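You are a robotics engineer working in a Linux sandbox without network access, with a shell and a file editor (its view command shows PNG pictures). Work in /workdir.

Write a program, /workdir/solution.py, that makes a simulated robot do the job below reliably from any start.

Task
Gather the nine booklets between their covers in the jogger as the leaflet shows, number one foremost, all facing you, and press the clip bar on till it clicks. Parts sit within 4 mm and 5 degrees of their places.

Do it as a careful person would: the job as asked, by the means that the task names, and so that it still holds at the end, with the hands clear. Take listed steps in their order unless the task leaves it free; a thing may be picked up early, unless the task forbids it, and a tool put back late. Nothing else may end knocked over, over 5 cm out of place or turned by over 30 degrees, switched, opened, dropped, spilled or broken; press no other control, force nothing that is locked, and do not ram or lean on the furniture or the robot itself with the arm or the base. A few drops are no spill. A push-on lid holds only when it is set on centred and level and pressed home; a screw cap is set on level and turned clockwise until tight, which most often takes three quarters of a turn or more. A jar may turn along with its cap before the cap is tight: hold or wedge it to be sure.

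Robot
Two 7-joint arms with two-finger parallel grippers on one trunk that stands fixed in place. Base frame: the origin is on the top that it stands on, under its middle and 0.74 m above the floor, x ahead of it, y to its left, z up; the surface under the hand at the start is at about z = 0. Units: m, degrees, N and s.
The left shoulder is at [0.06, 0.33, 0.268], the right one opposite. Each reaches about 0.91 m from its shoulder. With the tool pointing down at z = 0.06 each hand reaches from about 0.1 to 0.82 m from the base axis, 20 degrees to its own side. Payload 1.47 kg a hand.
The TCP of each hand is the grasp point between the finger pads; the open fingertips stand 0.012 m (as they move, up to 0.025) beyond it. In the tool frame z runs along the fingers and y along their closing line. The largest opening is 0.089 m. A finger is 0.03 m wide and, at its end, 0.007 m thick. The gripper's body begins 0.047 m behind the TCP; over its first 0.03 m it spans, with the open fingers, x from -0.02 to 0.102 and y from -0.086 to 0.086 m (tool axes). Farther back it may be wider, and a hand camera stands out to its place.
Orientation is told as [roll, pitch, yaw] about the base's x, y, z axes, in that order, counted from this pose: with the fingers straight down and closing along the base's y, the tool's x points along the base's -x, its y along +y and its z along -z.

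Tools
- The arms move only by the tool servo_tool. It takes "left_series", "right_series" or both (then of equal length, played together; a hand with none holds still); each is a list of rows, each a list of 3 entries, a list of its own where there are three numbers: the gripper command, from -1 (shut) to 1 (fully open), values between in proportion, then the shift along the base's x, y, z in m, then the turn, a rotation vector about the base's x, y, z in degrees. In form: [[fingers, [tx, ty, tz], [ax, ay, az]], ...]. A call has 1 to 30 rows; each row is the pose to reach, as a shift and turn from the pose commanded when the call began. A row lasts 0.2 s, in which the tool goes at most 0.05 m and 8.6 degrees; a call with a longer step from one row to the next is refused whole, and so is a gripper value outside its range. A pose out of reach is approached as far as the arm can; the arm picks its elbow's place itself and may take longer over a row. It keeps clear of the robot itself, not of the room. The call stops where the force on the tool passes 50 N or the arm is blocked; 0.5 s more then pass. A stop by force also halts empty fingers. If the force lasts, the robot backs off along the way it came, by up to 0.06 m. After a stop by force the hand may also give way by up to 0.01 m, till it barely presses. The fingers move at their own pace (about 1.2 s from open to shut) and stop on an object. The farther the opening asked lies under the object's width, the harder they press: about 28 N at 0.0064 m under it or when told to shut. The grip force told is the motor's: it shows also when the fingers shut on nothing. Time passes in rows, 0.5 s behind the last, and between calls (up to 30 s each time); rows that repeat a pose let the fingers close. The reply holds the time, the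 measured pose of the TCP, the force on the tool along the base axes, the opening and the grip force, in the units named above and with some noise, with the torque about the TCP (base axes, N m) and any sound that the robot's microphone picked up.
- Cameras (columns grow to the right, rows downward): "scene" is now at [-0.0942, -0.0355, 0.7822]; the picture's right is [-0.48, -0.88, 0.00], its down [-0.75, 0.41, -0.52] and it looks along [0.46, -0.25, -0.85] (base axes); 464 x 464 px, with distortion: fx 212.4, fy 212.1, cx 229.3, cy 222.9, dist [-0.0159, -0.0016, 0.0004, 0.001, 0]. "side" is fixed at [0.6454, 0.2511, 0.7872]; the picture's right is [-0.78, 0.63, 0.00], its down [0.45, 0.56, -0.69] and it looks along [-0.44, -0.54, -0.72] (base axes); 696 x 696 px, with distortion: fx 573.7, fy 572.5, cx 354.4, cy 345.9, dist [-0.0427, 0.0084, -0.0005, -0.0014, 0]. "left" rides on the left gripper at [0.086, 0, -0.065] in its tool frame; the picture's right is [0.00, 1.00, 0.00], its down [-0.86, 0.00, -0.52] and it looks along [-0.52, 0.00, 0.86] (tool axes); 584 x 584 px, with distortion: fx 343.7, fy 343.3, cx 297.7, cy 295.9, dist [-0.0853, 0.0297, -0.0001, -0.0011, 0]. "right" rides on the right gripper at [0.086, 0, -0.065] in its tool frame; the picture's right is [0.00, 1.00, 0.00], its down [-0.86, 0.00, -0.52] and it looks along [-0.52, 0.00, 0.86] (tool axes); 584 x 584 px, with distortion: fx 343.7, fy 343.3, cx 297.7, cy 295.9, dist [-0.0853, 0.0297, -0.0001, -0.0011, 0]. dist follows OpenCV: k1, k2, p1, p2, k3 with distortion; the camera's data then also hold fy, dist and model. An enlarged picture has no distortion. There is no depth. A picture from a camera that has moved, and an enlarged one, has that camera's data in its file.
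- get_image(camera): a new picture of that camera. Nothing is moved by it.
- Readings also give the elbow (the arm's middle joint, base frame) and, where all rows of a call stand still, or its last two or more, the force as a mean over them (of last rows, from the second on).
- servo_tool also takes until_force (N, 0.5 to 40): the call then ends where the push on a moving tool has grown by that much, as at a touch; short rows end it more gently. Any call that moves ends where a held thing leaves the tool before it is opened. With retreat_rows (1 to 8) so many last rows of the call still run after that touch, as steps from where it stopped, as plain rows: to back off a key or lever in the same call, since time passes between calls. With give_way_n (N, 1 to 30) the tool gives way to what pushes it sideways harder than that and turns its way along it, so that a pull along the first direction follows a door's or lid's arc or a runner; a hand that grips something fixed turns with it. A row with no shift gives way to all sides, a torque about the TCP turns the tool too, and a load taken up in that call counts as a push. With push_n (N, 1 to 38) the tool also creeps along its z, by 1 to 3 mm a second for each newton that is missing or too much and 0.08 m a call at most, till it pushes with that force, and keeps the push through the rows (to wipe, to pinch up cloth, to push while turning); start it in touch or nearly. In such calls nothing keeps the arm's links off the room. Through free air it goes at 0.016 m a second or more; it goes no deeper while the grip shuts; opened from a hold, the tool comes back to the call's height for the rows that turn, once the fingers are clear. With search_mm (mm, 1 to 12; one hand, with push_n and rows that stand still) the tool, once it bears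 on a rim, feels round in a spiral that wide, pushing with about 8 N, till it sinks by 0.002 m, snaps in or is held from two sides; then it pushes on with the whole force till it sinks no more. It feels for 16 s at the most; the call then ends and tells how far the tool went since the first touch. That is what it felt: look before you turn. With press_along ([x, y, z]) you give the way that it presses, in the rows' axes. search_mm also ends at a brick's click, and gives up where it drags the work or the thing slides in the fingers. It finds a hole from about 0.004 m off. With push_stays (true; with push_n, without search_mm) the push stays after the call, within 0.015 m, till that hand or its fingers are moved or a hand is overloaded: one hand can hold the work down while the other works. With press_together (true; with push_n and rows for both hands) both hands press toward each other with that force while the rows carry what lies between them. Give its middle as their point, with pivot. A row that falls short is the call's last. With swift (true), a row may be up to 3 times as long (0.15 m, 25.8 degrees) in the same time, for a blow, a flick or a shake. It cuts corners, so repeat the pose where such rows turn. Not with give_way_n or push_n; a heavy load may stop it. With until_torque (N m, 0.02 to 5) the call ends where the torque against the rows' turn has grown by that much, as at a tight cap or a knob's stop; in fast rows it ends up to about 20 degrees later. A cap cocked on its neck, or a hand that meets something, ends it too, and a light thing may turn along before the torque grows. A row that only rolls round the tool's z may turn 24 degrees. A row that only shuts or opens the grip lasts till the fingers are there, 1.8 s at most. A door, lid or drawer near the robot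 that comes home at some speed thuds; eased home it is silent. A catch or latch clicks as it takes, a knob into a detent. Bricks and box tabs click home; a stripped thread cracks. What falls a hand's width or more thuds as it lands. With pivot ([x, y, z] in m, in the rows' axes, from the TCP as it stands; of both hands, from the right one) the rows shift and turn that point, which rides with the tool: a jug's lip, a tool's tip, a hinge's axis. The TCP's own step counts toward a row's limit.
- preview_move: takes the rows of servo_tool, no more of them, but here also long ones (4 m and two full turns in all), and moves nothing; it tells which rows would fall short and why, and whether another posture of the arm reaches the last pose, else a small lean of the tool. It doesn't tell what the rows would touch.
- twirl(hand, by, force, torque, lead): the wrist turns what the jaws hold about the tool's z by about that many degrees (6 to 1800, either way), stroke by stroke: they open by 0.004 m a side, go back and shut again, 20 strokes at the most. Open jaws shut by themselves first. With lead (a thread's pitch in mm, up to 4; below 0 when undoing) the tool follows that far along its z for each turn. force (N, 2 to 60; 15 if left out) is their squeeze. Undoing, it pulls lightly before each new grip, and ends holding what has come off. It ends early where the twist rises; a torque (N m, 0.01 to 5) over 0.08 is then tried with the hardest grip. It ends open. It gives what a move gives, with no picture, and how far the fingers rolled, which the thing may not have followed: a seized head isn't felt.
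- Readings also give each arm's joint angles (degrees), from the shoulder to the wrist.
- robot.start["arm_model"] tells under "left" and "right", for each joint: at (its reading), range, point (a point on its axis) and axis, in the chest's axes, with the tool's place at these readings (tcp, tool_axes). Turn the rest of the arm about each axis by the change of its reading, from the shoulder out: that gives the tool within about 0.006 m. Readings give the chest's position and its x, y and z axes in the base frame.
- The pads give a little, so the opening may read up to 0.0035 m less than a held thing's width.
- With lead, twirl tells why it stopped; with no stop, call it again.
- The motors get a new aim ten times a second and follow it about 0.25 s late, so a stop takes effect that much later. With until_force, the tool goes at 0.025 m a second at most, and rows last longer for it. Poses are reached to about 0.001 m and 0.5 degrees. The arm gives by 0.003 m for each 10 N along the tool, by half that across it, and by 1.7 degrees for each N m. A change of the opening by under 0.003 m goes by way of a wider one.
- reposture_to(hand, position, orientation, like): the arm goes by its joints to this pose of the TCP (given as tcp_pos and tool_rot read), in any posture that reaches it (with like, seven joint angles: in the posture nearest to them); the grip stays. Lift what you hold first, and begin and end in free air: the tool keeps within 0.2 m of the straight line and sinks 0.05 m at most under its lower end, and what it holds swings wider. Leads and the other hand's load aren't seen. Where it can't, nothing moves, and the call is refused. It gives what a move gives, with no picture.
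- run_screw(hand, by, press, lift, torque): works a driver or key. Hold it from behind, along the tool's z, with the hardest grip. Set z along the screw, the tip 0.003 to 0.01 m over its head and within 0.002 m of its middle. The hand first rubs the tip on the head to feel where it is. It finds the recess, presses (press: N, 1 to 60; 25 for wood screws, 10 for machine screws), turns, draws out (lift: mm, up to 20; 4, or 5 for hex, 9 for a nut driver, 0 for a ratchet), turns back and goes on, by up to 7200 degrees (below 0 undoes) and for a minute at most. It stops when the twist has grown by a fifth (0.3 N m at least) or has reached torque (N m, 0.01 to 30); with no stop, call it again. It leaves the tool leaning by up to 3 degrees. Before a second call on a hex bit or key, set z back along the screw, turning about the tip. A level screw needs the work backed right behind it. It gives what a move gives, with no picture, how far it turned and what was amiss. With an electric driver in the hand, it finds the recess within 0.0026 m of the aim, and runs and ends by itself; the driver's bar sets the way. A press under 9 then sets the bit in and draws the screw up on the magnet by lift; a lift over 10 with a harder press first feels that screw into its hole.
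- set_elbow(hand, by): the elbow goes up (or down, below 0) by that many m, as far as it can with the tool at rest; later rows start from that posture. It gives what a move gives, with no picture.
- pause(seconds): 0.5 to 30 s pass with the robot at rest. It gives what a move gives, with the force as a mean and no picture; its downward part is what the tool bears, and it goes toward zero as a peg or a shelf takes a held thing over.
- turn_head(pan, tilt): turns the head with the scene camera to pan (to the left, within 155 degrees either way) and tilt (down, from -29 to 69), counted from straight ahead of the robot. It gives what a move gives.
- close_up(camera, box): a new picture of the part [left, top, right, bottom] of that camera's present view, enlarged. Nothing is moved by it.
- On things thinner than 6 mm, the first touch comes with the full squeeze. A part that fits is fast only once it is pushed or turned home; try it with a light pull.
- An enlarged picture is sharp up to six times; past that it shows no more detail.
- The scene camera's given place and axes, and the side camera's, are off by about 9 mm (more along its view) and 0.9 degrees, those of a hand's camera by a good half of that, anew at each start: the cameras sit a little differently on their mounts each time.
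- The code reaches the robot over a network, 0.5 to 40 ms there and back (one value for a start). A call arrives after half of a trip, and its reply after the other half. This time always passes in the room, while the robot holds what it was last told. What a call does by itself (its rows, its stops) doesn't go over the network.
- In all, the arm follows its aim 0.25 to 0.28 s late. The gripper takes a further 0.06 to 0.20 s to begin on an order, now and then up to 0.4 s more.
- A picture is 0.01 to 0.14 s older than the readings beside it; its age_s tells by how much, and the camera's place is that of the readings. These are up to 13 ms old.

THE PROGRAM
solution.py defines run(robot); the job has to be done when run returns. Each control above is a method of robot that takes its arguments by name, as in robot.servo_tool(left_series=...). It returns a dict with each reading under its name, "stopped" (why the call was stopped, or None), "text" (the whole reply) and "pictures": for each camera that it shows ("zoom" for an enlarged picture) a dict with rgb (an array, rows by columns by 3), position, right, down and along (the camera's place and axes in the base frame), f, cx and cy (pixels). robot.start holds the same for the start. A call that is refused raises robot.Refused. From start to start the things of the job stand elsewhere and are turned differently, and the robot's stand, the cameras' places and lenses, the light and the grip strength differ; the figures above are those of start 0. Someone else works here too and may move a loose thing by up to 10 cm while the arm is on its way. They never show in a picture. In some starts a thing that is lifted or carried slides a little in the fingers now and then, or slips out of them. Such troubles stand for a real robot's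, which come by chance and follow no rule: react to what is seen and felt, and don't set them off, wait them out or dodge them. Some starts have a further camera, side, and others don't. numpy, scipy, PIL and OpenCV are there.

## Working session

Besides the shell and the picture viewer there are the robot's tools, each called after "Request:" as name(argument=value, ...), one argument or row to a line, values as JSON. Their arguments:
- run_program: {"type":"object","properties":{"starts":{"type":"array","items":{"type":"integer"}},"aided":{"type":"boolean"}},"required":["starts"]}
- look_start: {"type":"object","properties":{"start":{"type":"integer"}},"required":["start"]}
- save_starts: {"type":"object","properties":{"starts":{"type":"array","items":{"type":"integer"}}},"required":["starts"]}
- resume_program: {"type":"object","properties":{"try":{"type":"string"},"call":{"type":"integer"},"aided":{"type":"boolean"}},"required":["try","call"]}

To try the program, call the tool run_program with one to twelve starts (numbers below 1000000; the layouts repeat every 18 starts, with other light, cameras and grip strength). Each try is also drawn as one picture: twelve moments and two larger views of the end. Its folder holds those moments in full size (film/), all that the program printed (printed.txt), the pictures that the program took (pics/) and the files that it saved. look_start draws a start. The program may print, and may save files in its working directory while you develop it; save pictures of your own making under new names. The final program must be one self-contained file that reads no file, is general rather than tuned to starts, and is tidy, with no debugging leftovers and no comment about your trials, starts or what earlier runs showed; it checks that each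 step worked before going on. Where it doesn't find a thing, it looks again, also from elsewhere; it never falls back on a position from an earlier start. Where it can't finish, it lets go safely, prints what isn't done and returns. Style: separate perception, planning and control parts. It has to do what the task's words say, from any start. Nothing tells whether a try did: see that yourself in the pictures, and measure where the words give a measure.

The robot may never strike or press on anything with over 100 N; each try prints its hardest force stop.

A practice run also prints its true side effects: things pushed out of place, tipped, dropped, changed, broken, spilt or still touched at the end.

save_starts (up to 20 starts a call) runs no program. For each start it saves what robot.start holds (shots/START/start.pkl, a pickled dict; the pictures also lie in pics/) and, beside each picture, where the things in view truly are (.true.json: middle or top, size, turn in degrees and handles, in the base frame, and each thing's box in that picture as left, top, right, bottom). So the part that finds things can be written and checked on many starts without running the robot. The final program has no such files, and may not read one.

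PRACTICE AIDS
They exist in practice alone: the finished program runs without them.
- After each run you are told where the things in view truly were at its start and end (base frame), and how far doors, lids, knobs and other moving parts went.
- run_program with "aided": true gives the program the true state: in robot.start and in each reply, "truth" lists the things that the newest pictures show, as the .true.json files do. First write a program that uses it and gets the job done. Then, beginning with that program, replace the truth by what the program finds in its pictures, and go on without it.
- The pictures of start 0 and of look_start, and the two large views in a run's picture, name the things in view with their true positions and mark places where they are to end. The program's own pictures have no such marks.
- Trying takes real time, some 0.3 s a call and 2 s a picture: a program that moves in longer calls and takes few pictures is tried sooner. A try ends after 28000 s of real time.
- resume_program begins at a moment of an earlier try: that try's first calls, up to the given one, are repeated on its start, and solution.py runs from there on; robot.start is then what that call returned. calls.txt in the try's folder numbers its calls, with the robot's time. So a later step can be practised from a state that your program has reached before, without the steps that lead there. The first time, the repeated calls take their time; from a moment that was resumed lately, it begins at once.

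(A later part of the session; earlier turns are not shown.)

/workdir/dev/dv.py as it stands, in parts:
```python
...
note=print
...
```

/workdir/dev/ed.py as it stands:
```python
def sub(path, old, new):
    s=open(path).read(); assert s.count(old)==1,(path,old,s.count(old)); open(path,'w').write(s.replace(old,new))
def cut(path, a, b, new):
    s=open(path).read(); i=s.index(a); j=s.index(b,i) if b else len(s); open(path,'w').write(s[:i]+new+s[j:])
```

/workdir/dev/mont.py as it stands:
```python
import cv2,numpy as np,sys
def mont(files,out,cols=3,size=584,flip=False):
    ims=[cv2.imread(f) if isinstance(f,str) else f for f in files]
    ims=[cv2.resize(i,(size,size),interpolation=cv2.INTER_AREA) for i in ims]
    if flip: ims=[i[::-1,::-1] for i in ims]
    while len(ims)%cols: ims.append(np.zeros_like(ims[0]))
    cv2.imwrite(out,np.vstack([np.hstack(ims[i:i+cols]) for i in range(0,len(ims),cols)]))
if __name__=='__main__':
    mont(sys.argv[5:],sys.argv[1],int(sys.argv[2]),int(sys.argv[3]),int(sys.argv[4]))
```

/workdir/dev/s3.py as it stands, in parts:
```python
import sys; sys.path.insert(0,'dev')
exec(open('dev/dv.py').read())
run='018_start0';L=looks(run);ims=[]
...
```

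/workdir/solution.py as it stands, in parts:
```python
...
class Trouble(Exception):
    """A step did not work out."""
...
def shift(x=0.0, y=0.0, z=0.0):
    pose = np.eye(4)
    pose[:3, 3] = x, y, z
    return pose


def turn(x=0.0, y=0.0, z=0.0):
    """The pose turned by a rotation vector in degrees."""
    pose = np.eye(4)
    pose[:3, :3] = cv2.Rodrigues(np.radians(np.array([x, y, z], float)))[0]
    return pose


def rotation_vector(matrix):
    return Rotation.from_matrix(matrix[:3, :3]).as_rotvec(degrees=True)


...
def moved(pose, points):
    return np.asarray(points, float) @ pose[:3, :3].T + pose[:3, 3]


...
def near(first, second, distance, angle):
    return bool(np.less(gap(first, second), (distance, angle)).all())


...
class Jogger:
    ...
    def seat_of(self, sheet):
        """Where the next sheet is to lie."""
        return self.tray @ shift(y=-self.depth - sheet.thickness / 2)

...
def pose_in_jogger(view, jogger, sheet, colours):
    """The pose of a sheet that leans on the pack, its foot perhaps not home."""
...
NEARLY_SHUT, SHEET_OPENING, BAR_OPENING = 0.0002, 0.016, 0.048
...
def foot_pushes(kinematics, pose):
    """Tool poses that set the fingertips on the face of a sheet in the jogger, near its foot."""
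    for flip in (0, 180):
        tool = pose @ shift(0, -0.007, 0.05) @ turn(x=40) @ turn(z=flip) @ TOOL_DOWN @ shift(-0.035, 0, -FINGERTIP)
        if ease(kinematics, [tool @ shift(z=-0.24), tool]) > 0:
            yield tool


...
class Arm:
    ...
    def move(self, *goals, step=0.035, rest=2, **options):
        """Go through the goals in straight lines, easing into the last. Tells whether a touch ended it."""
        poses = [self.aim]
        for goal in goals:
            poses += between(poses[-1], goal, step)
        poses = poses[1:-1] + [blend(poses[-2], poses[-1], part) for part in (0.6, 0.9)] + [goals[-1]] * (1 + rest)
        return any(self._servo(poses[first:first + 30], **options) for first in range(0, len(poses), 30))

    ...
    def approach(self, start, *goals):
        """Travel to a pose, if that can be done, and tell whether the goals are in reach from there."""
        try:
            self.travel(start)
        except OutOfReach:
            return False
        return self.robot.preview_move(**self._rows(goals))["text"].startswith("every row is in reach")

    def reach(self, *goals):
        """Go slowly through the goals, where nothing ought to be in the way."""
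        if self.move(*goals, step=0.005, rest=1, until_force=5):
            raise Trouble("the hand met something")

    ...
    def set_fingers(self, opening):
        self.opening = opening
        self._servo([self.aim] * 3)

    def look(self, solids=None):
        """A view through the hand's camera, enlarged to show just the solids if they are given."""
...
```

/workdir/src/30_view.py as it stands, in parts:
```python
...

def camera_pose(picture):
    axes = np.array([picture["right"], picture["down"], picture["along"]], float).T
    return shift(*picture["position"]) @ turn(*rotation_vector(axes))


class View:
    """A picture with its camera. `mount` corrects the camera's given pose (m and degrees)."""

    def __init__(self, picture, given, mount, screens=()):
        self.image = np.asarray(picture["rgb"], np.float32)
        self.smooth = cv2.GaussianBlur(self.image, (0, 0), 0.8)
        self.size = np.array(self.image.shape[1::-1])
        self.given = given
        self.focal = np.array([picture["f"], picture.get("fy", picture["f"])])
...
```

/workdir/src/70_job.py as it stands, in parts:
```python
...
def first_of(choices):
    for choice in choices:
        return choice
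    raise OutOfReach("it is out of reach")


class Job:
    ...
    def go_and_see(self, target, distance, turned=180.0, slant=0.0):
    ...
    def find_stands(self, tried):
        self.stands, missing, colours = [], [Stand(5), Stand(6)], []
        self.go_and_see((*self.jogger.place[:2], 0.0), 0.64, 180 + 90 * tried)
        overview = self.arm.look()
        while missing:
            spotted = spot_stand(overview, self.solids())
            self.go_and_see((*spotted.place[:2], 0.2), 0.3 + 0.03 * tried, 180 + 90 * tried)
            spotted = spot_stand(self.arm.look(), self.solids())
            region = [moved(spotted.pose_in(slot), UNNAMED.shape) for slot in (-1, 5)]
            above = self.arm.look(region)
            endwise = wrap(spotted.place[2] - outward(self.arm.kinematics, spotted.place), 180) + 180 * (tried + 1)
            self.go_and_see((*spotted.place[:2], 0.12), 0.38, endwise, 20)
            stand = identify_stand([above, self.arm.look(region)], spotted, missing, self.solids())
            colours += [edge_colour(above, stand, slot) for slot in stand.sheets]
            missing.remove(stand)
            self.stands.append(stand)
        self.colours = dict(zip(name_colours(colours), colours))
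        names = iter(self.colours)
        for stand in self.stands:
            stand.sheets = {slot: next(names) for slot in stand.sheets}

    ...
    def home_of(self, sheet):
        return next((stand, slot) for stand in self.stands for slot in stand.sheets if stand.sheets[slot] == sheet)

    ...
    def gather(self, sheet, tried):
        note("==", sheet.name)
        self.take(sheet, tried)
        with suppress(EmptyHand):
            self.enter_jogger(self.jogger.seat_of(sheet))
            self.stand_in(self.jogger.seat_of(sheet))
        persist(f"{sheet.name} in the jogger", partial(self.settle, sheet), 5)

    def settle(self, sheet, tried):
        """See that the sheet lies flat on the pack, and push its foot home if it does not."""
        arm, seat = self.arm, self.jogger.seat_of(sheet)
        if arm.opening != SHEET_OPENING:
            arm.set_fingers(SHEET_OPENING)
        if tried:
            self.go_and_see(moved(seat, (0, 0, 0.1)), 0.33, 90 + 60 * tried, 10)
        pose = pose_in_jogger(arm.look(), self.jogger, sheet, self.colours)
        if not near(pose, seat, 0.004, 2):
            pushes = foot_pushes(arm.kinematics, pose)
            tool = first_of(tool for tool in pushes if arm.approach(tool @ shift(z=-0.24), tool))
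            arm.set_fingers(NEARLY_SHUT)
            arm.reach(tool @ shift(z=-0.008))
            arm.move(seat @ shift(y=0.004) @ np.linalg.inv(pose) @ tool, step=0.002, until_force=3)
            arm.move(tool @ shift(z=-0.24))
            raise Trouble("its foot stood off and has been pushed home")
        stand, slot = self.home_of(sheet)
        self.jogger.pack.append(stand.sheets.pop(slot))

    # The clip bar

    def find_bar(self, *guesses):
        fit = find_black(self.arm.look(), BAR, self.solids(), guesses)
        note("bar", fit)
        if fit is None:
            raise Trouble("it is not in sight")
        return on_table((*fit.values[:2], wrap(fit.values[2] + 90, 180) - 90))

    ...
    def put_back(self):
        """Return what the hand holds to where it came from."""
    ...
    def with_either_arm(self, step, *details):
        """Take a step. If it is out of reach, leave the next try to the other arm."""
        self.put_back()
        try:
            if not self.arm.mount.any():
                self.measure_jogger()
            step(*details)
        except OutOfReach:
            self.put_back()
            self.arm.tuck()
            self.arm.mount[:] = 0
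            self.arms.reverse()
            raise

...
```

View /workdir/v/s1.png

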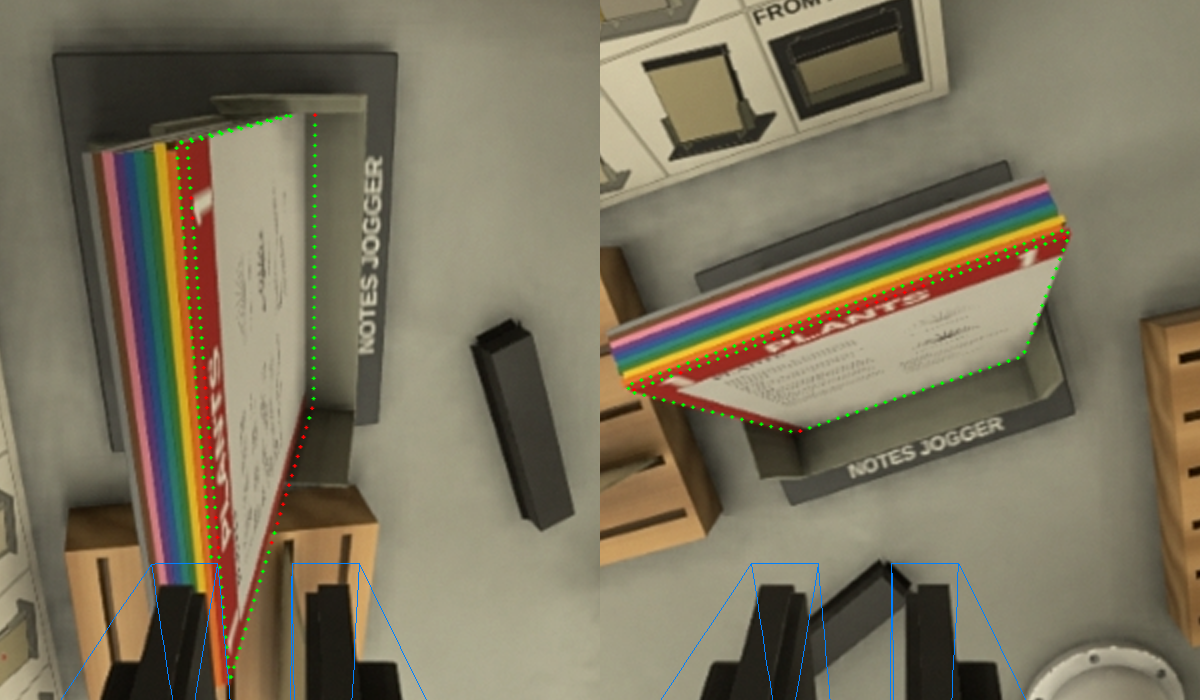

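```bash
cd /workdir && cat > /tmp/e.py <<'E'
exec(open('dev/ed.py').read())
J='src/70_job.py'
cut(J,'    def settle(','    # The clip bar','''    def push_foot(self, pose, seat):
        arm = self.arm
        tool = first_of(tool for tool in foot_pushes(arm.kinematics, pose) if arm.approach(tool @ shift(z=-0.24), tool))
        arm.set_fingers(NEARLY_SHUT)
        arm.reach(tool @ shift(z=-0.008))
        arm.move(seat @ shift(y=0.004) @ np.linalg.inv(pose) @ tool, step=0.002, until_force=3)
        arm.move(tool @ shift(z=-0.24))

    def settle(self, sheet, tried):
        """See that the sheet lies flat on the pack. Push its foot home if a second look shows that it does not."""
        arm, seat = self.arm, self.jogger.seat_of(sheet)
        if arm.opening != SHEET_OPENING:
            arm.set_fingers(SHEET_OPENING)
        if tried:
            self.go_and_see(moved(seat, (0, 0, 0.1)), 0.33, 90 + 60 * tried, 10)
        pose = pose_in_jogger(arm.look(), self.jogger, sheet, self.colours)
        if not near(pose, seat, 0.004, 2):
            if tried:
                self.push_foot(pose, seat)
            raise Trouble("its foot has been pushed home" if tried else "its foot seems to stand off")
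        stand, slot = self.home_of(sheet)
        self.jogger.pack.append(stand.sheets.pop(slot))

''')
sub(J,'partial(self.settle, sheet), 5)','partial(self.settle, sheet), 6)')
sub(J,'''            self.arm.look()
        self.put_back()''','''        self.put_back()''')
cut('src/30_view.py','def camera_pose','class View','')
open('dev/dv.py','a').write('''
def camera_pose(picture):
    axes = np.array([picture["right"], picture["down"], picture["along"]], float).T
    return shift(*picture["position"]) @ turn(*rotation_vector(axes))
''')
E
python3 /tmp/e.py; cat > final.sh <<'E'
#!/bin/sh
cd /workdir; cat src/*.py | grep -v '^ *note(' > solution.py; python3 -m py_compile solution.py; python3 -m pyflakes solution.py; rm -rf __pycache__; wc -l solution.py; awk 'length>120 {print FNR": "length}' solution.py
E
chmod +x final.sh; ./final.sh; python3 - <<'E'
import ast,re
s=open('/workdir/solution.py').read();t=ast.parse(s)
names=set()
for n in ast.walk(t):
    if isinstance(n,(ast.FunctionDef,ast.ClassDef)): names.add(n.name)
    if isinstance(n,ast.Name) and isinstance(n.ctx,ast.Store): names.add(n.id)
    if isinstance(n,ast.Attribute) and isinstance(n.ctx,ast.Store): names.add(n.attr)
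    if isinstance(n,ast.alias): names.add(n.asname or n.name)
print([n for n in names if len(re.findall(r'\b'+n+r'\b',s))<2])
E
sed -n '/^# Control: the job/,$p' solution.py
```

```text
1386 solution.py
1090: 125
1211: 121
[]
# Control: the job
# --------------------------------------------------------------------------------------

def persist(what, step, tries):
    """Try a step till it works, telling it how many tries have gone before."""
    for tried in range(tries):
        try:
            return step(tried)
        except Trouble as trouble:
            print(f"{what}: {trouble}")
    raise Trouble(f"gave up on the {what}")


def first_of(choices):
    for choice in choices:
        return choice
    raise OutOfReach("it is out of reach")


class Job:
    """Looks the table over, then works with the arm that is nearer to the jogger."""

    def __init__(self, robot):
        self.arms = [Arm(robot, "left"), Arm(robot, "right")]
        self.posts = robot_shape([arm.kinematics.shoulder for arm in self.arms])
        self.jogger = self.grip = self.bar_seat = self.way_back = None
        self.stands, self.colours, self.clipped = [], {}, False

    @property
    def arm(self):
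        return self.arms[0]

    def solids(self, but=None):
        return np.concatenate([thing.solids for thing in [self.jogger, *self.stands] if thing is not but])

    def go_and_see(self, target, distance, turned=180.0, slant=0.0):
        arm = self.arm
        arm.rise(SAFE_HEIGHT)
        for more in (0, 15, -15, 30, -30):
            for pose in viewpoints(arm.kinematics, target, distance, outward(arm.kinematics, target) + turned, slant + more):
                try:
                    arm.travel(pose)
                except OutOfReach:
                    continue
                arm.move(pose, rest=0)
                return
        raise OutOfReach("there is no viewpoint in reach")

    # Looking the table over

    def find_jogger(self, tried):
        ahead, inward, pitch = ((0.40, 0, 22), (0.45, 0.12, 22), (0.40, 0.06, 8))[tried % 3]
        for arm in sorted(self.arms, key=lambda arm: arm.pose[1, 3] / arm.kinematics.shoulder[1]):
            side = np.sign(arm.kinematics.shoulder[1])
            lookout = shift(ahead, side * (0.3 - inward), 0.5) @ turn(z=180) @ turn(y=pitch) @ TOOL_DOWN
            if arm.pose[2, 3] < 0.42:
                high = shift(z=0.42 - arm.pose[2, 3]) @ arm.pose
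                way = lookout[:3, 3] - high[:3, 3]
                arm.move(shift(*way * min(1.0, 0.12 / np.linalg.norm(way))) @ high, rest=0)
            arm.travel(lookout)
        fits = [fit for arm in self.arms if (fit := find_black(arm.look(), JOGGER))]
        if not fits:
            raise Trouble("it is not in sight")
        self.jogger = Jogger(best_of(fits).values)
        self.arms.sort(key=lambda arm: abs(arm.kinematics.shoulder[1] - self.jogger.place[1]))
        self.arms[1].tuck()
        self.arm.kinematics.elbow_room = 0.3
        self.measure_jogger()

    def measure_jogger(self):
        """Look at the jogger from all round, which also tells how the camera sits on the hand."""
        views = []
        for aside, *viewpoint in ((0, 0.3, 270, 18), (0, 0.3, 90, 18), (0, 0.33, 0, 21),
                                  (0.12, 0.42, 180, 5), (-0.12, 0.42, 180, 5)):
            self.go_and_see((self.jogger.place[0], self.jogger.place[1] + aside, 0.09), *viewpoint)
            views.append(self.arm.look(self.jogger.solids))
        fit = calibrate(views, self.jogger.shape)
        if fit.support < 0.55:
            self.arm.mount[:] = 0
            raise Trouble("it could not be measured")
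        self.jogger.place = fit.values

    def find_stands(self, tried):
        self.stands, missing, colours = [], [Stand(5), Stand(6)], []
        self.go_and_see((*self.jogger.place[:2], 0.0), 0.64, 180 + 90 * tried)
        overview = self.arm.look()
        while missing:
            spotted = spot_stand(overview, self.solids())
            self.go_and_see((*spotted.place[:2], 0.2), 0.3 + 0.03 * tried, 180 + 90 * tried)
            spotted = spot_stand(self.arm.look(), self.solids())
            region = [moved(spotted.pose_in(slot), UNNAMED.shape) for slot in (-1, 5)]
            above = self.arm.look(region)
            endwise = wrap(spotted.place[2] - outward(self.arm.kinematics, spotted.place), 180) + 180 * (tried + 1)
            self.go_and_see((*spotted.place[:2], 0.12), 0.38, endwise, 20)
            stand = identify_stand([above, self.arm.look(region)], spotted, missing, self.solids())
            colours += [edge_colour(above, stand, slot) for slot in stand.sheets]
            missing.remove(stand)
            self.stands.append(stand)
        self.colours = dict(zip(name_colours(colours), colours))
        names = iter(self.colours)
        for stand in self.stands:
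            stand.sheets = {slot: next(names) for slot in stand.sheets}

    # Gathering the sheets

    def home_of(self, sheet):
        return next((stand, slot) for stand in self.stands for slot in stand.sheets if stand.sheets[slot] == sheet)

    def watch(self, stand, slot):
        view = self.arm.look()
        follow_stand(view, stand, slot, self.solids(but=stand))
        return view

    def hover_over(self, sheet, tried):
        """Bring the hand over a sheet and tell how it leans. After a mishap, look from aside first."""
        arm, (stand, slot) = self.arm, self.home_of(sheet)
        views, lean = [], sheet.lean
        for turned in (110 + 20 * tried, 230 + 20 * tried) if tried else ():
            self.go_and_see((*stand.place[:2], 0.2), 0.33, turned, 12)
            views.append(self.watch(stand, slot))
        for _ in range(3):
            pose = stand.pose_in(slot, lean)
            grips = sheet_grips(arm.kinematics, pose, self.jogger.seat_of(sheet))
            self.grip = first_of(grip for grip in grips if arm.approach(pose @ shift(z=0.1) @ grip, pose @ grip))
            arm.move(pose @ shift(z=HOVER) @ self.grip)
            views.append(self.watch(stand, slot))
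            lean = find_lean(views, stand, slot, self.colours[sheet])
            if near(stand.pose_in(slot, lean), pose, 0.008, 2):
                return lean
        raise Trouble("it does not stay where it is")

    def take(self, sheet, tried):
        arm, (stand, slot) = self.arm, self.home_of(sheet)
        if arm.opening != SHEET_OPENING:
            arm.set_fingers(SHEET_OPENING)
        lean = self.hover_over(sheet, tried)
        pose, back = stand.pose_in(slot, lean), on_table(stand.place)[:3, 1]
        if lean < 0.3 and slot - 1 in stand.sheets:
            tips = stand.pose_in(slot, 0.6) @ self.grip
            tips[:3, 3] = moved(pose, (0, 0.003, SHEET_HEIGHT))
            start = tips @ shift(z=-FINGERTIP)
            arm.stroke(start, shift(*back * 0.016 * (1 - lean)) @ start, 2)
            raise Trouble("it leant on its neighbour and has been tipped back")
        arm.reach(pose @ shift(z=0.04) @ self.grip, pose @ self.grip)
        self.watch(stand, slot)
        if not near(stand.pose_in(slot, lean), pose, 0.004, 2):
            arm.move(pose @ shift(z=HOVER) @ self.grip, step=0.015)
            raise Trouble("its stand has been moved")
        arm.set_fingers(0)
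        if arm.width > 1.7 * sheet.thickness:
            arm.set_fingers(SHEET_OPENING)
            raise Trouble("the fingers caught more than one sheet")
        drawn = shift(*back * 0.0015 * lean) @ shift(z=0.07) @ pose
        self.way_back = [lifted(arm.kinematics, drawn, self.grip), drawn @ self.grip, pose @ self.grip]
        arm.move(*self.way_back[1::-1], step=0.025, rest=0)

    def lower(self, seat, grip, way, **options):
        """Lower the held sheet, on past touches as long as it still sinks, and tell its height over the seat."""
        height = np.inf
        for _ in range(4):
            self.arm.move(*(before_seat(seat, ahead, above) @ grip for ahead, above in way if above < height), **options)
            last, height = height, (np.linalg.inv(seat) @ self.arm.pose @ np.linalg.inv(grip))[2, 3]
            if height < way[-1][1] + 0.006 or last - height < 0.001:
                break
        return height

    def enter_jogger(self, seat):
        """Bring the held sheet between the jogger's sides. If it has turned in the fingers it lands on one."""
        arm = self.arm
        arm.travel(before_seat(seat, *ENTRY) @ self.grip)
        for angle in (0, 2.2, -2.2, 4.4, -4.4, 6.6, -6.6):
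            grip = slid(self.grip, 0, 0, angle)
            arm.move(before_seat(seat, 0.018, 0.105) @ grip, rest=1)
            if self.lower(seat, grip, [(0.012, 0.04)], step=0.005, rest=0, until_force=3) < 0.046:
                self.grip = grip
                return
            arm.move(before_seat(seat, 0.018, 0.105) @ grip, step=0.015, rest=0)
        arm.move(before_seat(seat, *ENTRY) @ self.grip)
        raise Trouble("it does not go into the jogger")

    def stand_in(self, seat):
        """Set the sheet's foot down against the pack and let the sheet lean back."""
        arm, grip = self.arm, self.grip
        height = self.lower(seat, grip, [(0.002, 0.022), (-0.001, -0.004)], step=0.002, until_force=4)
        arm.set_fingers(SHEET_OPENING)
        arm.move(*(before_seat(seat, 0, height + more, 7) @ grip for more in (0.018, 0.038)), step=0.005, rest=0)
        arm.move(before_seat(seat, 0, 0.09, 7) @ grip, rest=1)

    def gather(self, sheet, tried):
        self.take(sheet, tried)
        with suppress(EmptyHand):
            self.enter_jogger(self.jogger.seat_of(sheet))
            self.stand_in(self.jogger.seat_of(sheet))
        persist(f"{sheet.name} in the jogger", partial(self.settle, sheet), 6)

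    def push_foot(self, pose, seat):
        arm = self.arm
        tool = first_of(tool for tool in foot_pushes(arm.kinematics, pose) if arm.approach(tool @ shift(z=-0.24), tool))
        arm.set_fingers(NEARLY_SHUT)
        arm.reach(tool @ shift(z=-0.008))
        arm.move(seat @ shift(y=0.004) @ np.linalg.inv(pose) @ tool, step=0.002, until_force=3)
        arm.move(tool @ shift(z=-0.24))

    def settle(self, sheet, tried):
        """See that the sheet lies flat on the pack. Push its foot home if a second look shows that it does not."""
        arm, seat = self.arm, self.jogger.seat_of(sheet)
        if arm.opening != SHEET_OPENING:
            arm.set_fingers(SHEET_OPENING)
        if tried:
            self.go_and_see(moved(seat, (0, 0, 0.1)), 0.33, 90 + 60 * tried, 10)
        pose = pose_in_jogger(arm.look(), self.jogger, sheet, self.colours)
        if not near(pose, seat, 0.004, 2):
            if tried:
                self.push_foot(pose, seat)
            raise Trouble("its foot has been pushed home" if tried else "its foot seems to stand off")
        stand, slot = self.home_of(sheet)
        self.jogger.pack.append(stand.sheets.pop(slot))

    # The clip bar

    def find_bar(self, *guesses):
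        fit = find_black(self.arm.look(), BAR, self.solids(), guesses)
        if fit is None:
            raise Trouble("it is not in sight")
        return on_table((*fit.values[:2], wrap(fit.values[2] + 90, 180) - 90))

    def check_bar(self, expected, distance, angle):
        seen = self.find_bar(*(place_of(expected @ shift(along)) for along in np.linspace(-0.005, 0.005, 9)))
        for pose in (seen, seen @ turn(z=180)):
            if near(pose, expected, distance, angle):
                return pose
        raise Trouble("it has been moved")

    def approach_bar(self, pose):
        """Bring the hand over the bar, or slide a cramped bar aside. It is turned end for end only if need be."""
        arm, obstacles = self.arm, np.concatenate([self.solids(), self.posts])
        for seat in (self.jogger.bar_seat, self.jogger.bar_seat @ turn(z=180)):
            for grip in bar_grips(arm.kinematics, pose, seat, obstacles):
                if arm.approach(shift(z=SAFE_HEIGHT) @ pose @ grip, pose @ grip):
                    return grip, seat
            for start, end in bar_strokes(arm.kinematics, pose, seat, obstacles):
                if arm.approach(shift(z=SAFE_HEIGHT) @ start, start, end):
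                    arm.stroke(start, end, 5)
                    raise Trouble("it lay cramped and has been slid aside")
        raise OutOfReach("it is out of reach")

    def take_bar(self, tried):
        arm = self.arm
        arm.set_fingers(BAR_OPENING)
        self.go_and_see((self.jogger.place[0] - 0.1, self.jogger.place[1], 0.0), 0.55, 180 + 70 * tried)
        pose = self.find_bar()
        self.grip, self.bar_seat = self.approach_bar(pose)
        arm.move(shift(z=0.2) @ pose @ self.grip, rest=0)
        arm.reach(shift(z=HOVER) @ pose @ self.grip)
        pose = self.check_bar(pose, 0.006, 4)
        arm.reach(shift(z=0.03) @ pose @ self.grip, pose @ self.grip)
        self.check_bar(pose, 0.006, 4)
        arm.set_fingers(0)
        if abs(arm.width - BAR_WIDTH) > 0.003:
            arm.set_fingers(BAR_OPENING)
            raise Trouble("the fingers did not get it across its width")
        self.way_back = [shift(z=height) @ pose @ self.grip for height in (SAFE_HEIGHT, 0.04, 0)]
        arm.move(self.way_back[0], step=0.025, rest=0)

    def clip(self, tried):
        self.take_bar(tried)
        arm, seat = self.arm, self.bar_seat
        arm.travel(seat @ shift(z=0.09) @ self.grip)
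        arm.move(seat @ shift(z=0.04) @ self.grip, step=0.015)
        self.grip = slid(self.grip, *slide_in_hand(arm.look(), BAR, arm.pose, self.grip))
        arm.move(seat @ shift(z=0.028) @ self.grip, step=0.015, rest=3)
        arm.sounds.clear()
        for force in (12, 18, 25):
            arm.move(seat @ shift(z=-0.015) @ self.grip, step=0.002, until_force=force)
            self.clipped = any("snap" in sound or "click" in sound for sound in arm.sounds)
            if self.clipped:
                return
        arm.move(seat @ shift(z=0.04) @ self.grip, step=0.005)
        raise Trouble("it did not click")

    # The whole

    def put_back(self):
        """Return what the hand holds to where it came from."""
        arm = self.arm
        if arm.holding:
            high, low, home = self.way_back
            if np.linalg.norm(arm.pose[:2, 3] - high[:2, 3]) > 0.04:
                arm.rise(high[2, 3])
                arm.travel(high)
            arm.move(low)
            arm.move(home, step=0.004, until_force=4)
            arm.set_fingers(arm.width + 0.014)

    def with_either_arm(self, step, *details):
        """Take a step. If it is out of reach, leave the next try to the other arm."""
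        self.put_back()
        try:
            if not self.arm.mount.any():
                self.measure_jogger()
            step(*details)
        except OutOfReach:
            self.put_back()
            self.arm.tuck()
            self.arm.mount[:] = 0
            self.arms.reverse()
            raise

    def work(self):
        persist("jogger", self.find_jogger, 3)
        persist("stands", self.find_stands, 4)
        for sheet in SHEETS:
            persist(sheet.name, partial(self.with_either_arm, self.gather, sheet), 8)
        persist("clip bar", partial(self.with_either_arm, self.clip), 8)

    def withdraw(self):
        if self.clipped:
            self.arm.set_fingers(BAR_OPENING)
            self.arm.move(self.bar_seat @ shift(z=0.1) @ self.grip)
        self.put_back()
        self.arm.opening = self.arm.opening or SHEET_OPENING
        self.arm.rise(SAFE_HEIGHT + 0.05)

    def left_over(self):
        pack = self.jogger.pack if self.jogger else []
        return [sheet.name for sheet in SHEETS if sheet not in pack] + ([] if self.clipped else ["clip bar"])


def run(robot):
    job = Job(robot)
    for part in (job.work, job.withdraw):
        try:
            part()
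        except (Trouble, robot.Refused) as trouble:
            print(f"Stopped: {trouble}")
    print(f"Not done: {', '.join(job.left_over())}" if job.left_over() else "Done: the pack is gathered and clipped.")
python3.13: No module named pyflakes
```

```bash
cd /workdir && cat final.sh && wc -l src/*.py && cat src/70_job.py
```

```text
#!/bin/sh
cd /workdir; cat src/*.py | grep -v '^ *note(' > solution.py; python3 -m py_compile solution.py; python3 -m pyflakes solution.py; rm -rf __pycache__; wc -l solution.py; awk 'length>120 {print FNR": "length}' solution.py
   30 src/00_head.py
  107 src/10_geometry.py
   85 src/20_shapes.py
   86 src/25_scene.py
  169 src/30_view.py
   87 src/35_search.py
  172 src/40_find.py
   72 src/50_kin.py
  119 src/55_plan.py
  130 src/60_arm.py
  345 src/70_job.py
 1402 total
# --------------------------------------------------------------------------------------
# Control: the job
# --------------------------------------------------------------------------------------

def persist(what, step, tries):
    """Try a step till it works, telling it how many tries have gone before."""
    for tried in range(tries):
        try:
            return step(tried)
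        except Trouble as trouble:
            print(f"{what}: {trouble}")
    raise Trouble(f"gave up on the {what}")


def first_of(choices):
    for choice in choices:
        return choice
    raise OutOfReach("it is out of reach")


class Job:
    """Looks the table over, then works with the arm that is nearer to the jogger."""

    def __init__(self, robot):
        self.arms = [Arm(robot, "left"), Arm(robot, "right")]
        self.posts = robot_shape([arm.kinematics.shoulder for arm in self.arms])
        self.jogger = self.grip = self.bar_seat = self.way_back = None
        self.stands, self.colours, self.clipped = [], {}, False

    @property
    def arm(self):
        return self.arms[0]

    def solids(self, but=None):
        return np.concatenate([thing.solids for thing in [self.jogger, *self.stands] if thing is not but])

    def go_and_see(self, target, distance, turned=180.0, slant=0.0):
        arm = self.arm
        arm.rise(SAFE_HEIGHT)
        for more in (0, 15, -15, 30, -30):
            for pose in viewpoints(arm.kinematics, target, distance, outward(arm.kinematics, target) + turned, slant + more):
                try:
                    arm.travel(pose)
                except OutOfReach:
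                    continue
                arm.move(pose, rest=0)
                return
        raise OutOfReach("there is no viewpoint in reach")

    # Looking the table over

    def find_jogger(self, tried):
        ahead, inward, pitch = ((0.40, 0, 22), (0.45, 0.12, 22), (0.40, 0.06, 8))[tried % 3]
        for arm in sorted(self.arms, key=lambda arm: arm.pose[1, 3] / arm.kinematics.shoulder[1]):
            side = np.sign(arm.kinematics.shoulder[1])
            lookout = shift(ahead, side * (0.3 - inward), 0.5) @ turn(z=180) @ turn(y=pitch) @ TOOL_DOWN
            if arm.pose[2, 3] < 0.42:
                high = shift(z=0.42 - arm.pose[2, 3]) @ arm.pose
                way = lookout[:3, 3] - high[:3, 3]
                arm.move(shift(*way * min(1.0, 0.12 / np.linalg.norm(way))) @ high, rest=0)
            arm.travel(lookout)
        fits = [fit for arm in self.arms if (fit := find_black(arm.look(), JOGGER))]
        note("sightings", fits)
        if not fits:
            raise Trouble("it is not in sight")
        self.jogger = Jogger(best_of(fits).values)
        self.arms.sort(key=lambda arm: abs(arm.kinematics.shoulder[1] - self.jogger.place[1]))
        self.arms[1].tuck()
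        self.arm.kinematics.elbow_room = 0.3
        self.measure_jogger()

    def measure_jogger(self):
        """Look at the jogger from all round, which also tells how the camera sits on the hand."""
        views = []
        for aside, *viewpoint in ((0, 0.3, 270, 18), (0, 0.3, 90, 18), (0, 0.33, 0, 21),
                                  (0.12, 0.42, 180, 5), (-0.12, 0.42, 180, 5)):
            self.go_and_see((self.jogger.place[0], self.jogger.place[1] + aside, 0.09), *viewpoint)
            views.append(self.arm.look(self.jogger.solids))
        fit = calibrate(views, self.jogger.shape)
        note("jogger", fit, self.arm.mount)
        if fit.support < 0.55:
            self.arm.mount[:] = 0
            raise Trouble("it could not be measured")
        self.jogger.place = fit.values

    def find_stands(self, tried):
        self.stands, missing, colours = [], [Stand(5), Stand(6)], []
        self.go_and_see((*self.jogger.place[:2], 0.0), 0.64, 180 + 90 * tried)
        overview = self.arm.look()
        while missing:
            spotted = spot_stand(overview, self.solids())
            self.go_and_see((*spotted.place[:2], 0.2), 0.3 + 0.03 * tried, 180 + 90 * tried)
            spotted = spot_stand(self.arm.look(), self.solids())
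            region = [moved(spotted.pose_in(slot), UNNAMED.shape) for slot in (-1, 5)]
            above = self.arm.look(region)
            endwise = wrap(spotted.place[2] - outward(self.arm.kinematics, spotted.place), 180) + 180 * (tried + 1)
            self.go_and_see((*spotted.place[:2], 0.12), 0.38, endwise, 20)
            stand = identify_stand([above, self.arm.look(region)], spotted, missing, self.solids())
            colours += [edge_colour(above, stand, slot) for slot in stand.sheets]
            missing.remove(stand)
            self.stands.append(stand)
        self.colours = dict(zip(name_colours(colours), colours))
        names = iter(self.colours)
        for stand in self.stands:
            stand.sheets = {slot: next(names) for slot in stand.sheets}

    # Gathering the sheets

    def home_of(self, sheet):
        return next((stand, slot) for stand in self.stands for slot in stand.sheets if stand.sheets[slot] == sheet)

    def watch(self, stand, slot):
        view = self.arm.look()
        follow_stand(view, stand, slot, self.solids(but=stand))
        return view

    def hover_over(self, sheet, tried):
        """Bring the hand over a sheet and tell how it leans. After a mishap, look from aside first."""
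        arm, (stand, slot) = self.arm, self.home_of(sheet)
        views, lean = [], sheet.lean
        for turned in (110 + 20 * tried, 230 + 20 * tried) if tried else ():
            self.go_and_see((*stand.place[:2], 0.2), 0.33, turned, 12)
            views.append(self.watch(stand, slot))
        for _ in range(3):
            pose = stand.pose_in(slot, lean)
            grips = sheet_grips(arm.kinematics, pose, self.jogger.seat_of(sheet))
            self.grip = first_of(grip for grip in grips if arm.approach(pose @ shift(z=0.1) @ grip, pose @ grip))
            arm.move(pose @ shift(z=HOVER) @ self.grip)
            views.append(self.watch(stand, slot))
            lean = find_lean(views, stand, slot, self.colours[sheet])
            if near(stand.pose_in(slot, lean), pose, 0.008, 2):
                return lean
        raise Trouble("it does not stay where it is")

    def take(self, sheet, tried):
        arm, (stand, slot) = self.arm, self.home_of(sheet)
        if arm.opening != SHEET_OPENING:
            arm.set_fingers(SHEET_OPENING)
        lean = self.hover_over(sheet, tried)
        pose, back = stand.pose_in(slot, lean), on_table(stand.place)[:3, 1]
        if lean < 0.3 and slot - 1 in stand.sheets:
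            tips = stand.pose_in(slot, 0.6) @ self.grip
            tips[:3, 3] = moved(pose, (0, 0.003, SHEET_HEIGHT))
            start = tips @ shift(z=-FINGERTIP)
            arm.stroke(start, shift(*back * 0.016 * (1 - lean)) @ start, 2)
            raise Trouble("it leant on its neighbour and has been tipped back")
        arm.reach(pose @ shift(z=0.04) @ self.grip, pose @ self.grip)
        self.watch(stand, slot)
        if not near(stand.pose_in(slot, lean), pose, 0.004, 2):
            arm.move(pose @ shift(z=HOVER) @ self.grip, step=0.015)
            raise Trouble("its stand has been moved")
        arm.set_fingers(0)
        if arm.width > 1.7 * sheet.thickness:
            arm.set_fingers(SHEET_OPENING)
            raise Trouble("the fingers caught more than one sheet")
        drawn = shift(*back * 0.0015 * lean) @ shift(z=0.07) @ pose
        self.way_back = [lifted(arm.kinematics, drawn, self.grip), drawn @ self.grip, pose @ self.grip]
        arm.move(*self.way_back[1::-1], step=0.025, rest=0)

    def lower(self, seat, grip, way, **options):
        """Lower the held sheet, on past touches as long as it still sinks, and tell its height over the seat."""
        height = np.inf
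        for _ in range(4):
            self.arm.move(*(before_seat(seat, ahead, above) @ grip for ahead, above in way if above < height), **options)
            last, height = height, (np.linalg.inv(seat) @ self.arm.pose @ np.linalg.inv(grip))[2, 3]
            note("height", round(height * 1e3, 1))
            if height < way[-1][1] + 0.006 or last - height < 0.001:
                break
        return height

    def enter_jogger(self, seat):
        """Bring the held sheet between the jogger's sides. If it has turned in the fingers it lands on one."""
        arm = self.arm
        arm.travel(before_seat(seat, *ENTRY) @ self.grip)
        for angle in (0, 2.2, -2.2, 4.4, -4.4, 6.6, -6.6):
            grip = slid(self.grip, 0, 0, angle)
            arm.move(before_seat(seat, 0.018, 0.105) @ grip, rest=1)
            if self.lower(seat, grip, [(0.012, 0.04)], step=0.005, rest=0, until_force=3) < 0.046:
                self.grip = grip
                return
            arm.move(before_seat(seat, 0.018, 0.105) @ grip, step=0.015, rest=0)
        arm.move(before_seat(seat, *ENTRY) @ self.grip)
        raise Trouble("it does not go into the jogger")

    def stand_in(self, seat):
        """Set the sheet's foot down against the pack and let the sheet lean back."""
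        arm, grip = self.arm, self.grip
        height = self.lower(seat, grip, [(0.002, 0.022), (-0.001, -0.004)], step=0.002, until_force=4)
        arm.set_fingers(SHEET_OPENING)
        arm.move(*(before_seat(seat, 0, height + more, 7) @ grip for more in (0.018, 0.038)), step=0.005, rest=0)
        arm.move(before_seat(seat, 0, 0.09, 7) @ grip, rest=1)

    def gather(self, sheet, tried):
        note("==", sheet.name)
        self.take(sheet, tried)
        with suppress(EmptyHand):
            self.enter_jogger(self.jogger.seat_of(sheet))
            self.stand_in(self.jogger.seat_of(sheet))
        persist(f"{sheet.name} in the jogger", partial(self.settle, sheet), 6)

    def push_foot(self, pose, seat):
        arm = self.arm
        tool = first_of(tool for tool in foot_pushes(arm.kinematics, pose) if arm.approach(tool @ shift(z=-0.24), tool))
        arm.set_fingers(NEARLY_SHUT)
        arm.reach(tool @ shift(z=-0.008))
        arm.move(seat @ shift(y=0.004) @ np.linalg.inv(pose) @ tool, step=0.002, until_force=3)
        arm.move(tool @ shift(z=-0.24))

    def settle(self, sheet, tried):
        """See that the sheet lies flat on the pack. Push its foot home if a second look shows that it does not."""
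        arm, seat = self.arm, self.jogger.seat_of(sheet)
        if arm.opening != SHEET_OPENING:
            arm.set_fingers(SHEET_OPENING)
        if tried:
            self.go_and_see(moved(seat, (0, 0, 0.1)), 0.33, 90 + 60 * tried, 10)
        pose = pose_in_jogger(arm.look(), self.jogger, sheet, self.colours)
        if not near(pose, seat, 0.004, 2):
            if tried:
                self.push_foot(pose, seat)
            raise Trouble("its foot has been pushed home" if tried else "its foot seems to stand off")
        stand, slot = self.home_of(sheet)
        self.jogger.pack.append(stand.sheets.pop(slot))

    # The clip bar

    def find_bar(self, *guesses):
        fit = find_black(self.arm.look(), BAR, self.solids(), guesses)
        note("bar", fit)
        if fit is None:
            raise Trouble("it is not in sight")
        return on_table((*fit.values[:2], wrap(fit.values[2] + 90, 180) - 90))

    def check_bar(self, expected, distance, angle):
        seen = self.find_bar(*(place_of(expected @ shift(along)) for along in np.linspace(-0.005, 0.005, 9)))
        for pose in (seen, seen @ turn(z=180)):
            if near(pose, expected, distance, angle):
                return pose
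        raise Trouble("it has been moved")

    def approach_bar(self, pose):
        """Bring the hand over the bar, or slide a cramped bar aside. It is turned end for end only if need be."""
        arm, obstacles = self.arm, np.concatenate([self.solids(), self.posts])
        for seat in (self.jogger.bar_seat, self.jogger.bar_seat @ turn(z=180)):
            for grip in bar_grips(arm.kinematics, pose, seat, obstacles):
                if arm.approach(shift(z=SAFE_HEIGHT) @ pose @ grip, pose @ grip):
                    return grip, seat
            for start, end in bar_strokes(arm.kinematics, pose, seat, obstacles):
                if arm.approach(shift(z=SAFE_HEIGHT) @ start, start, end):
                    arm.stroke(start, end, 5)
                    raise Trouble("it lay cramped and has been slid aside")
        raise OutOfReach("it is out of reach")

    def take_bar(self, tried):
        arm = self.arm
        arm.set_fingers(BAR_OPENING)
        self.go_and_see((self.jogger.place[0] - 0.1, self.jogger.place[1], 0.0), 0.55, 180 + 70 * tried)
        pose = self.find_bar()
        self.grip, self.bar_seat = self.approach_bar(pose)
        note("grip", rotation_vector(self.grip @ TOOL_DOWN))
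        arm.move(shift(z=0.2) @ pose @ self.grip, rest=0)
        arm.reach(shift(z=HOVER) @ pose @ self.grip)
        pose = self.check_bar(pose, 0.006, 4)
        arm.reach(shift(z=0.03) @ pose @ self.grip, pose @ self.grip)
        self.check_bar(pose, 0.006, 4)
        arm.set_fingers(0)
        if abs(arm.width - BAR_WIDTH) > 0.003:
            arm.set_fingers(BAR_OPENING)
            raise Trouble("the fingers did not get it across its width")
        self.way_back = [shift(z=height) @ pose @ self.grip for height in (SAFE_HEIGHT, 0.04, 0)]
        arm.move(self.way_back[0], step=0.025, rest=0)

    def clip(self, tried):
        note("== bar")
        self.take_bar(tried)
        arm, seat = self.arm, self.bar_seat
        arm.travel(seat @ shift(z=0.09) @ self.grip)
        arm.move(seat @ shift(z=0.04) @ self.grip, step=0.015)
        self.grip = slid(self.grip, *slide_in_hand(arm.look(), BAR, arm.pose, self.grip))
        arm.move(seat @ shift(z=0.028) @ self.grip, step=0.015, rest=3)
        arm.sounds.clear()
        for force in (12, 18, 25):
            arm.move(seat @ shift(z=-0.015) @ self.grip, step=0.002, until_force=force)
            note(force, ((np.linalg.inv(seat) @ arm.pose @ np.linalg.inv(self.grip))[:3, 3] * 1e3).round(1), arm.sounds)
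            self.clipped = any("snap" in sound or "click" in sound for sound in arm.sounds)
            if self.clipped:
                return
        arm.move(seat @ shift(z=0.04) @ self.grip, step=0.005)
        raise Trouble("it did not click")

    # The whole

    def put_back(self):
        """Return what the hand holds to where it came from."""
        arm = self.arm
        if arm.holding:
            high, low, home = self.way_back
            if np.linalg.norm(arm.pose[:2, 3] - high[:2, 3]) > 0.04:
                arm.rise(high[2, 3])
                arm.travel(high)
            arm.move(low)
            arm.move(home, step=0.004, until_force=4)
            arm.set_fingers(arm.width + 0.014)

    def with_either_arm(self, step, *details):
        """Take a step. If it is out of reach, leave the next try to the other arm."""
        self.put_back()
        try:
            if not self.arm.mount.any():
                self.measure_jogger()
            step(*details)
        except OutOfReach:
            self.put_back()
            self.arm.tuck()
            self.arm.mount[:] = 0
            self.arms.reverse()
            raise

    def work(self):
        persist("jogger", self.find_jogger, 3)
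        persist("stands", self.find_stands, 4)
        for sheet in SHEETS:
            persist(sheet.name, partial(self.with_either_arm, self.gather, sheet), 8)
        persist("clip bar", partial(self.with_either_arm, self.clip), 8)

    def withdraw(self):
        if self.clipped:
            self.arm.set_fingers(BAR_OPENING)
            self.arm.move(self.bar_seat @ shift(z=0.1) @ self.grip)
        self.put_back()
        self.arm.opening = self.arm.opening or SHEET_OPENING
        self.arm.rise(SAFE_HEIGHT + 0.05)

    def left_over(self):
        pack = self.jogger.pack if self.jogger else []
        return [sheet.name for sheet in SHEETS if sheet not in pack] + ([] if self.clipped else ["clip bar"])


def run(robot):
    job = Job(robot)
    for part in (job.work, job.withdraw):
        try:
            part()
        except (Trouble, robot.Refused) as trouble:
            print(f"Stopped: {trouble}")
    print(f"Not done: {', '.join(job.left_over())}" if job.left_over() else "Done: the pack is gathered and clipped.")
```

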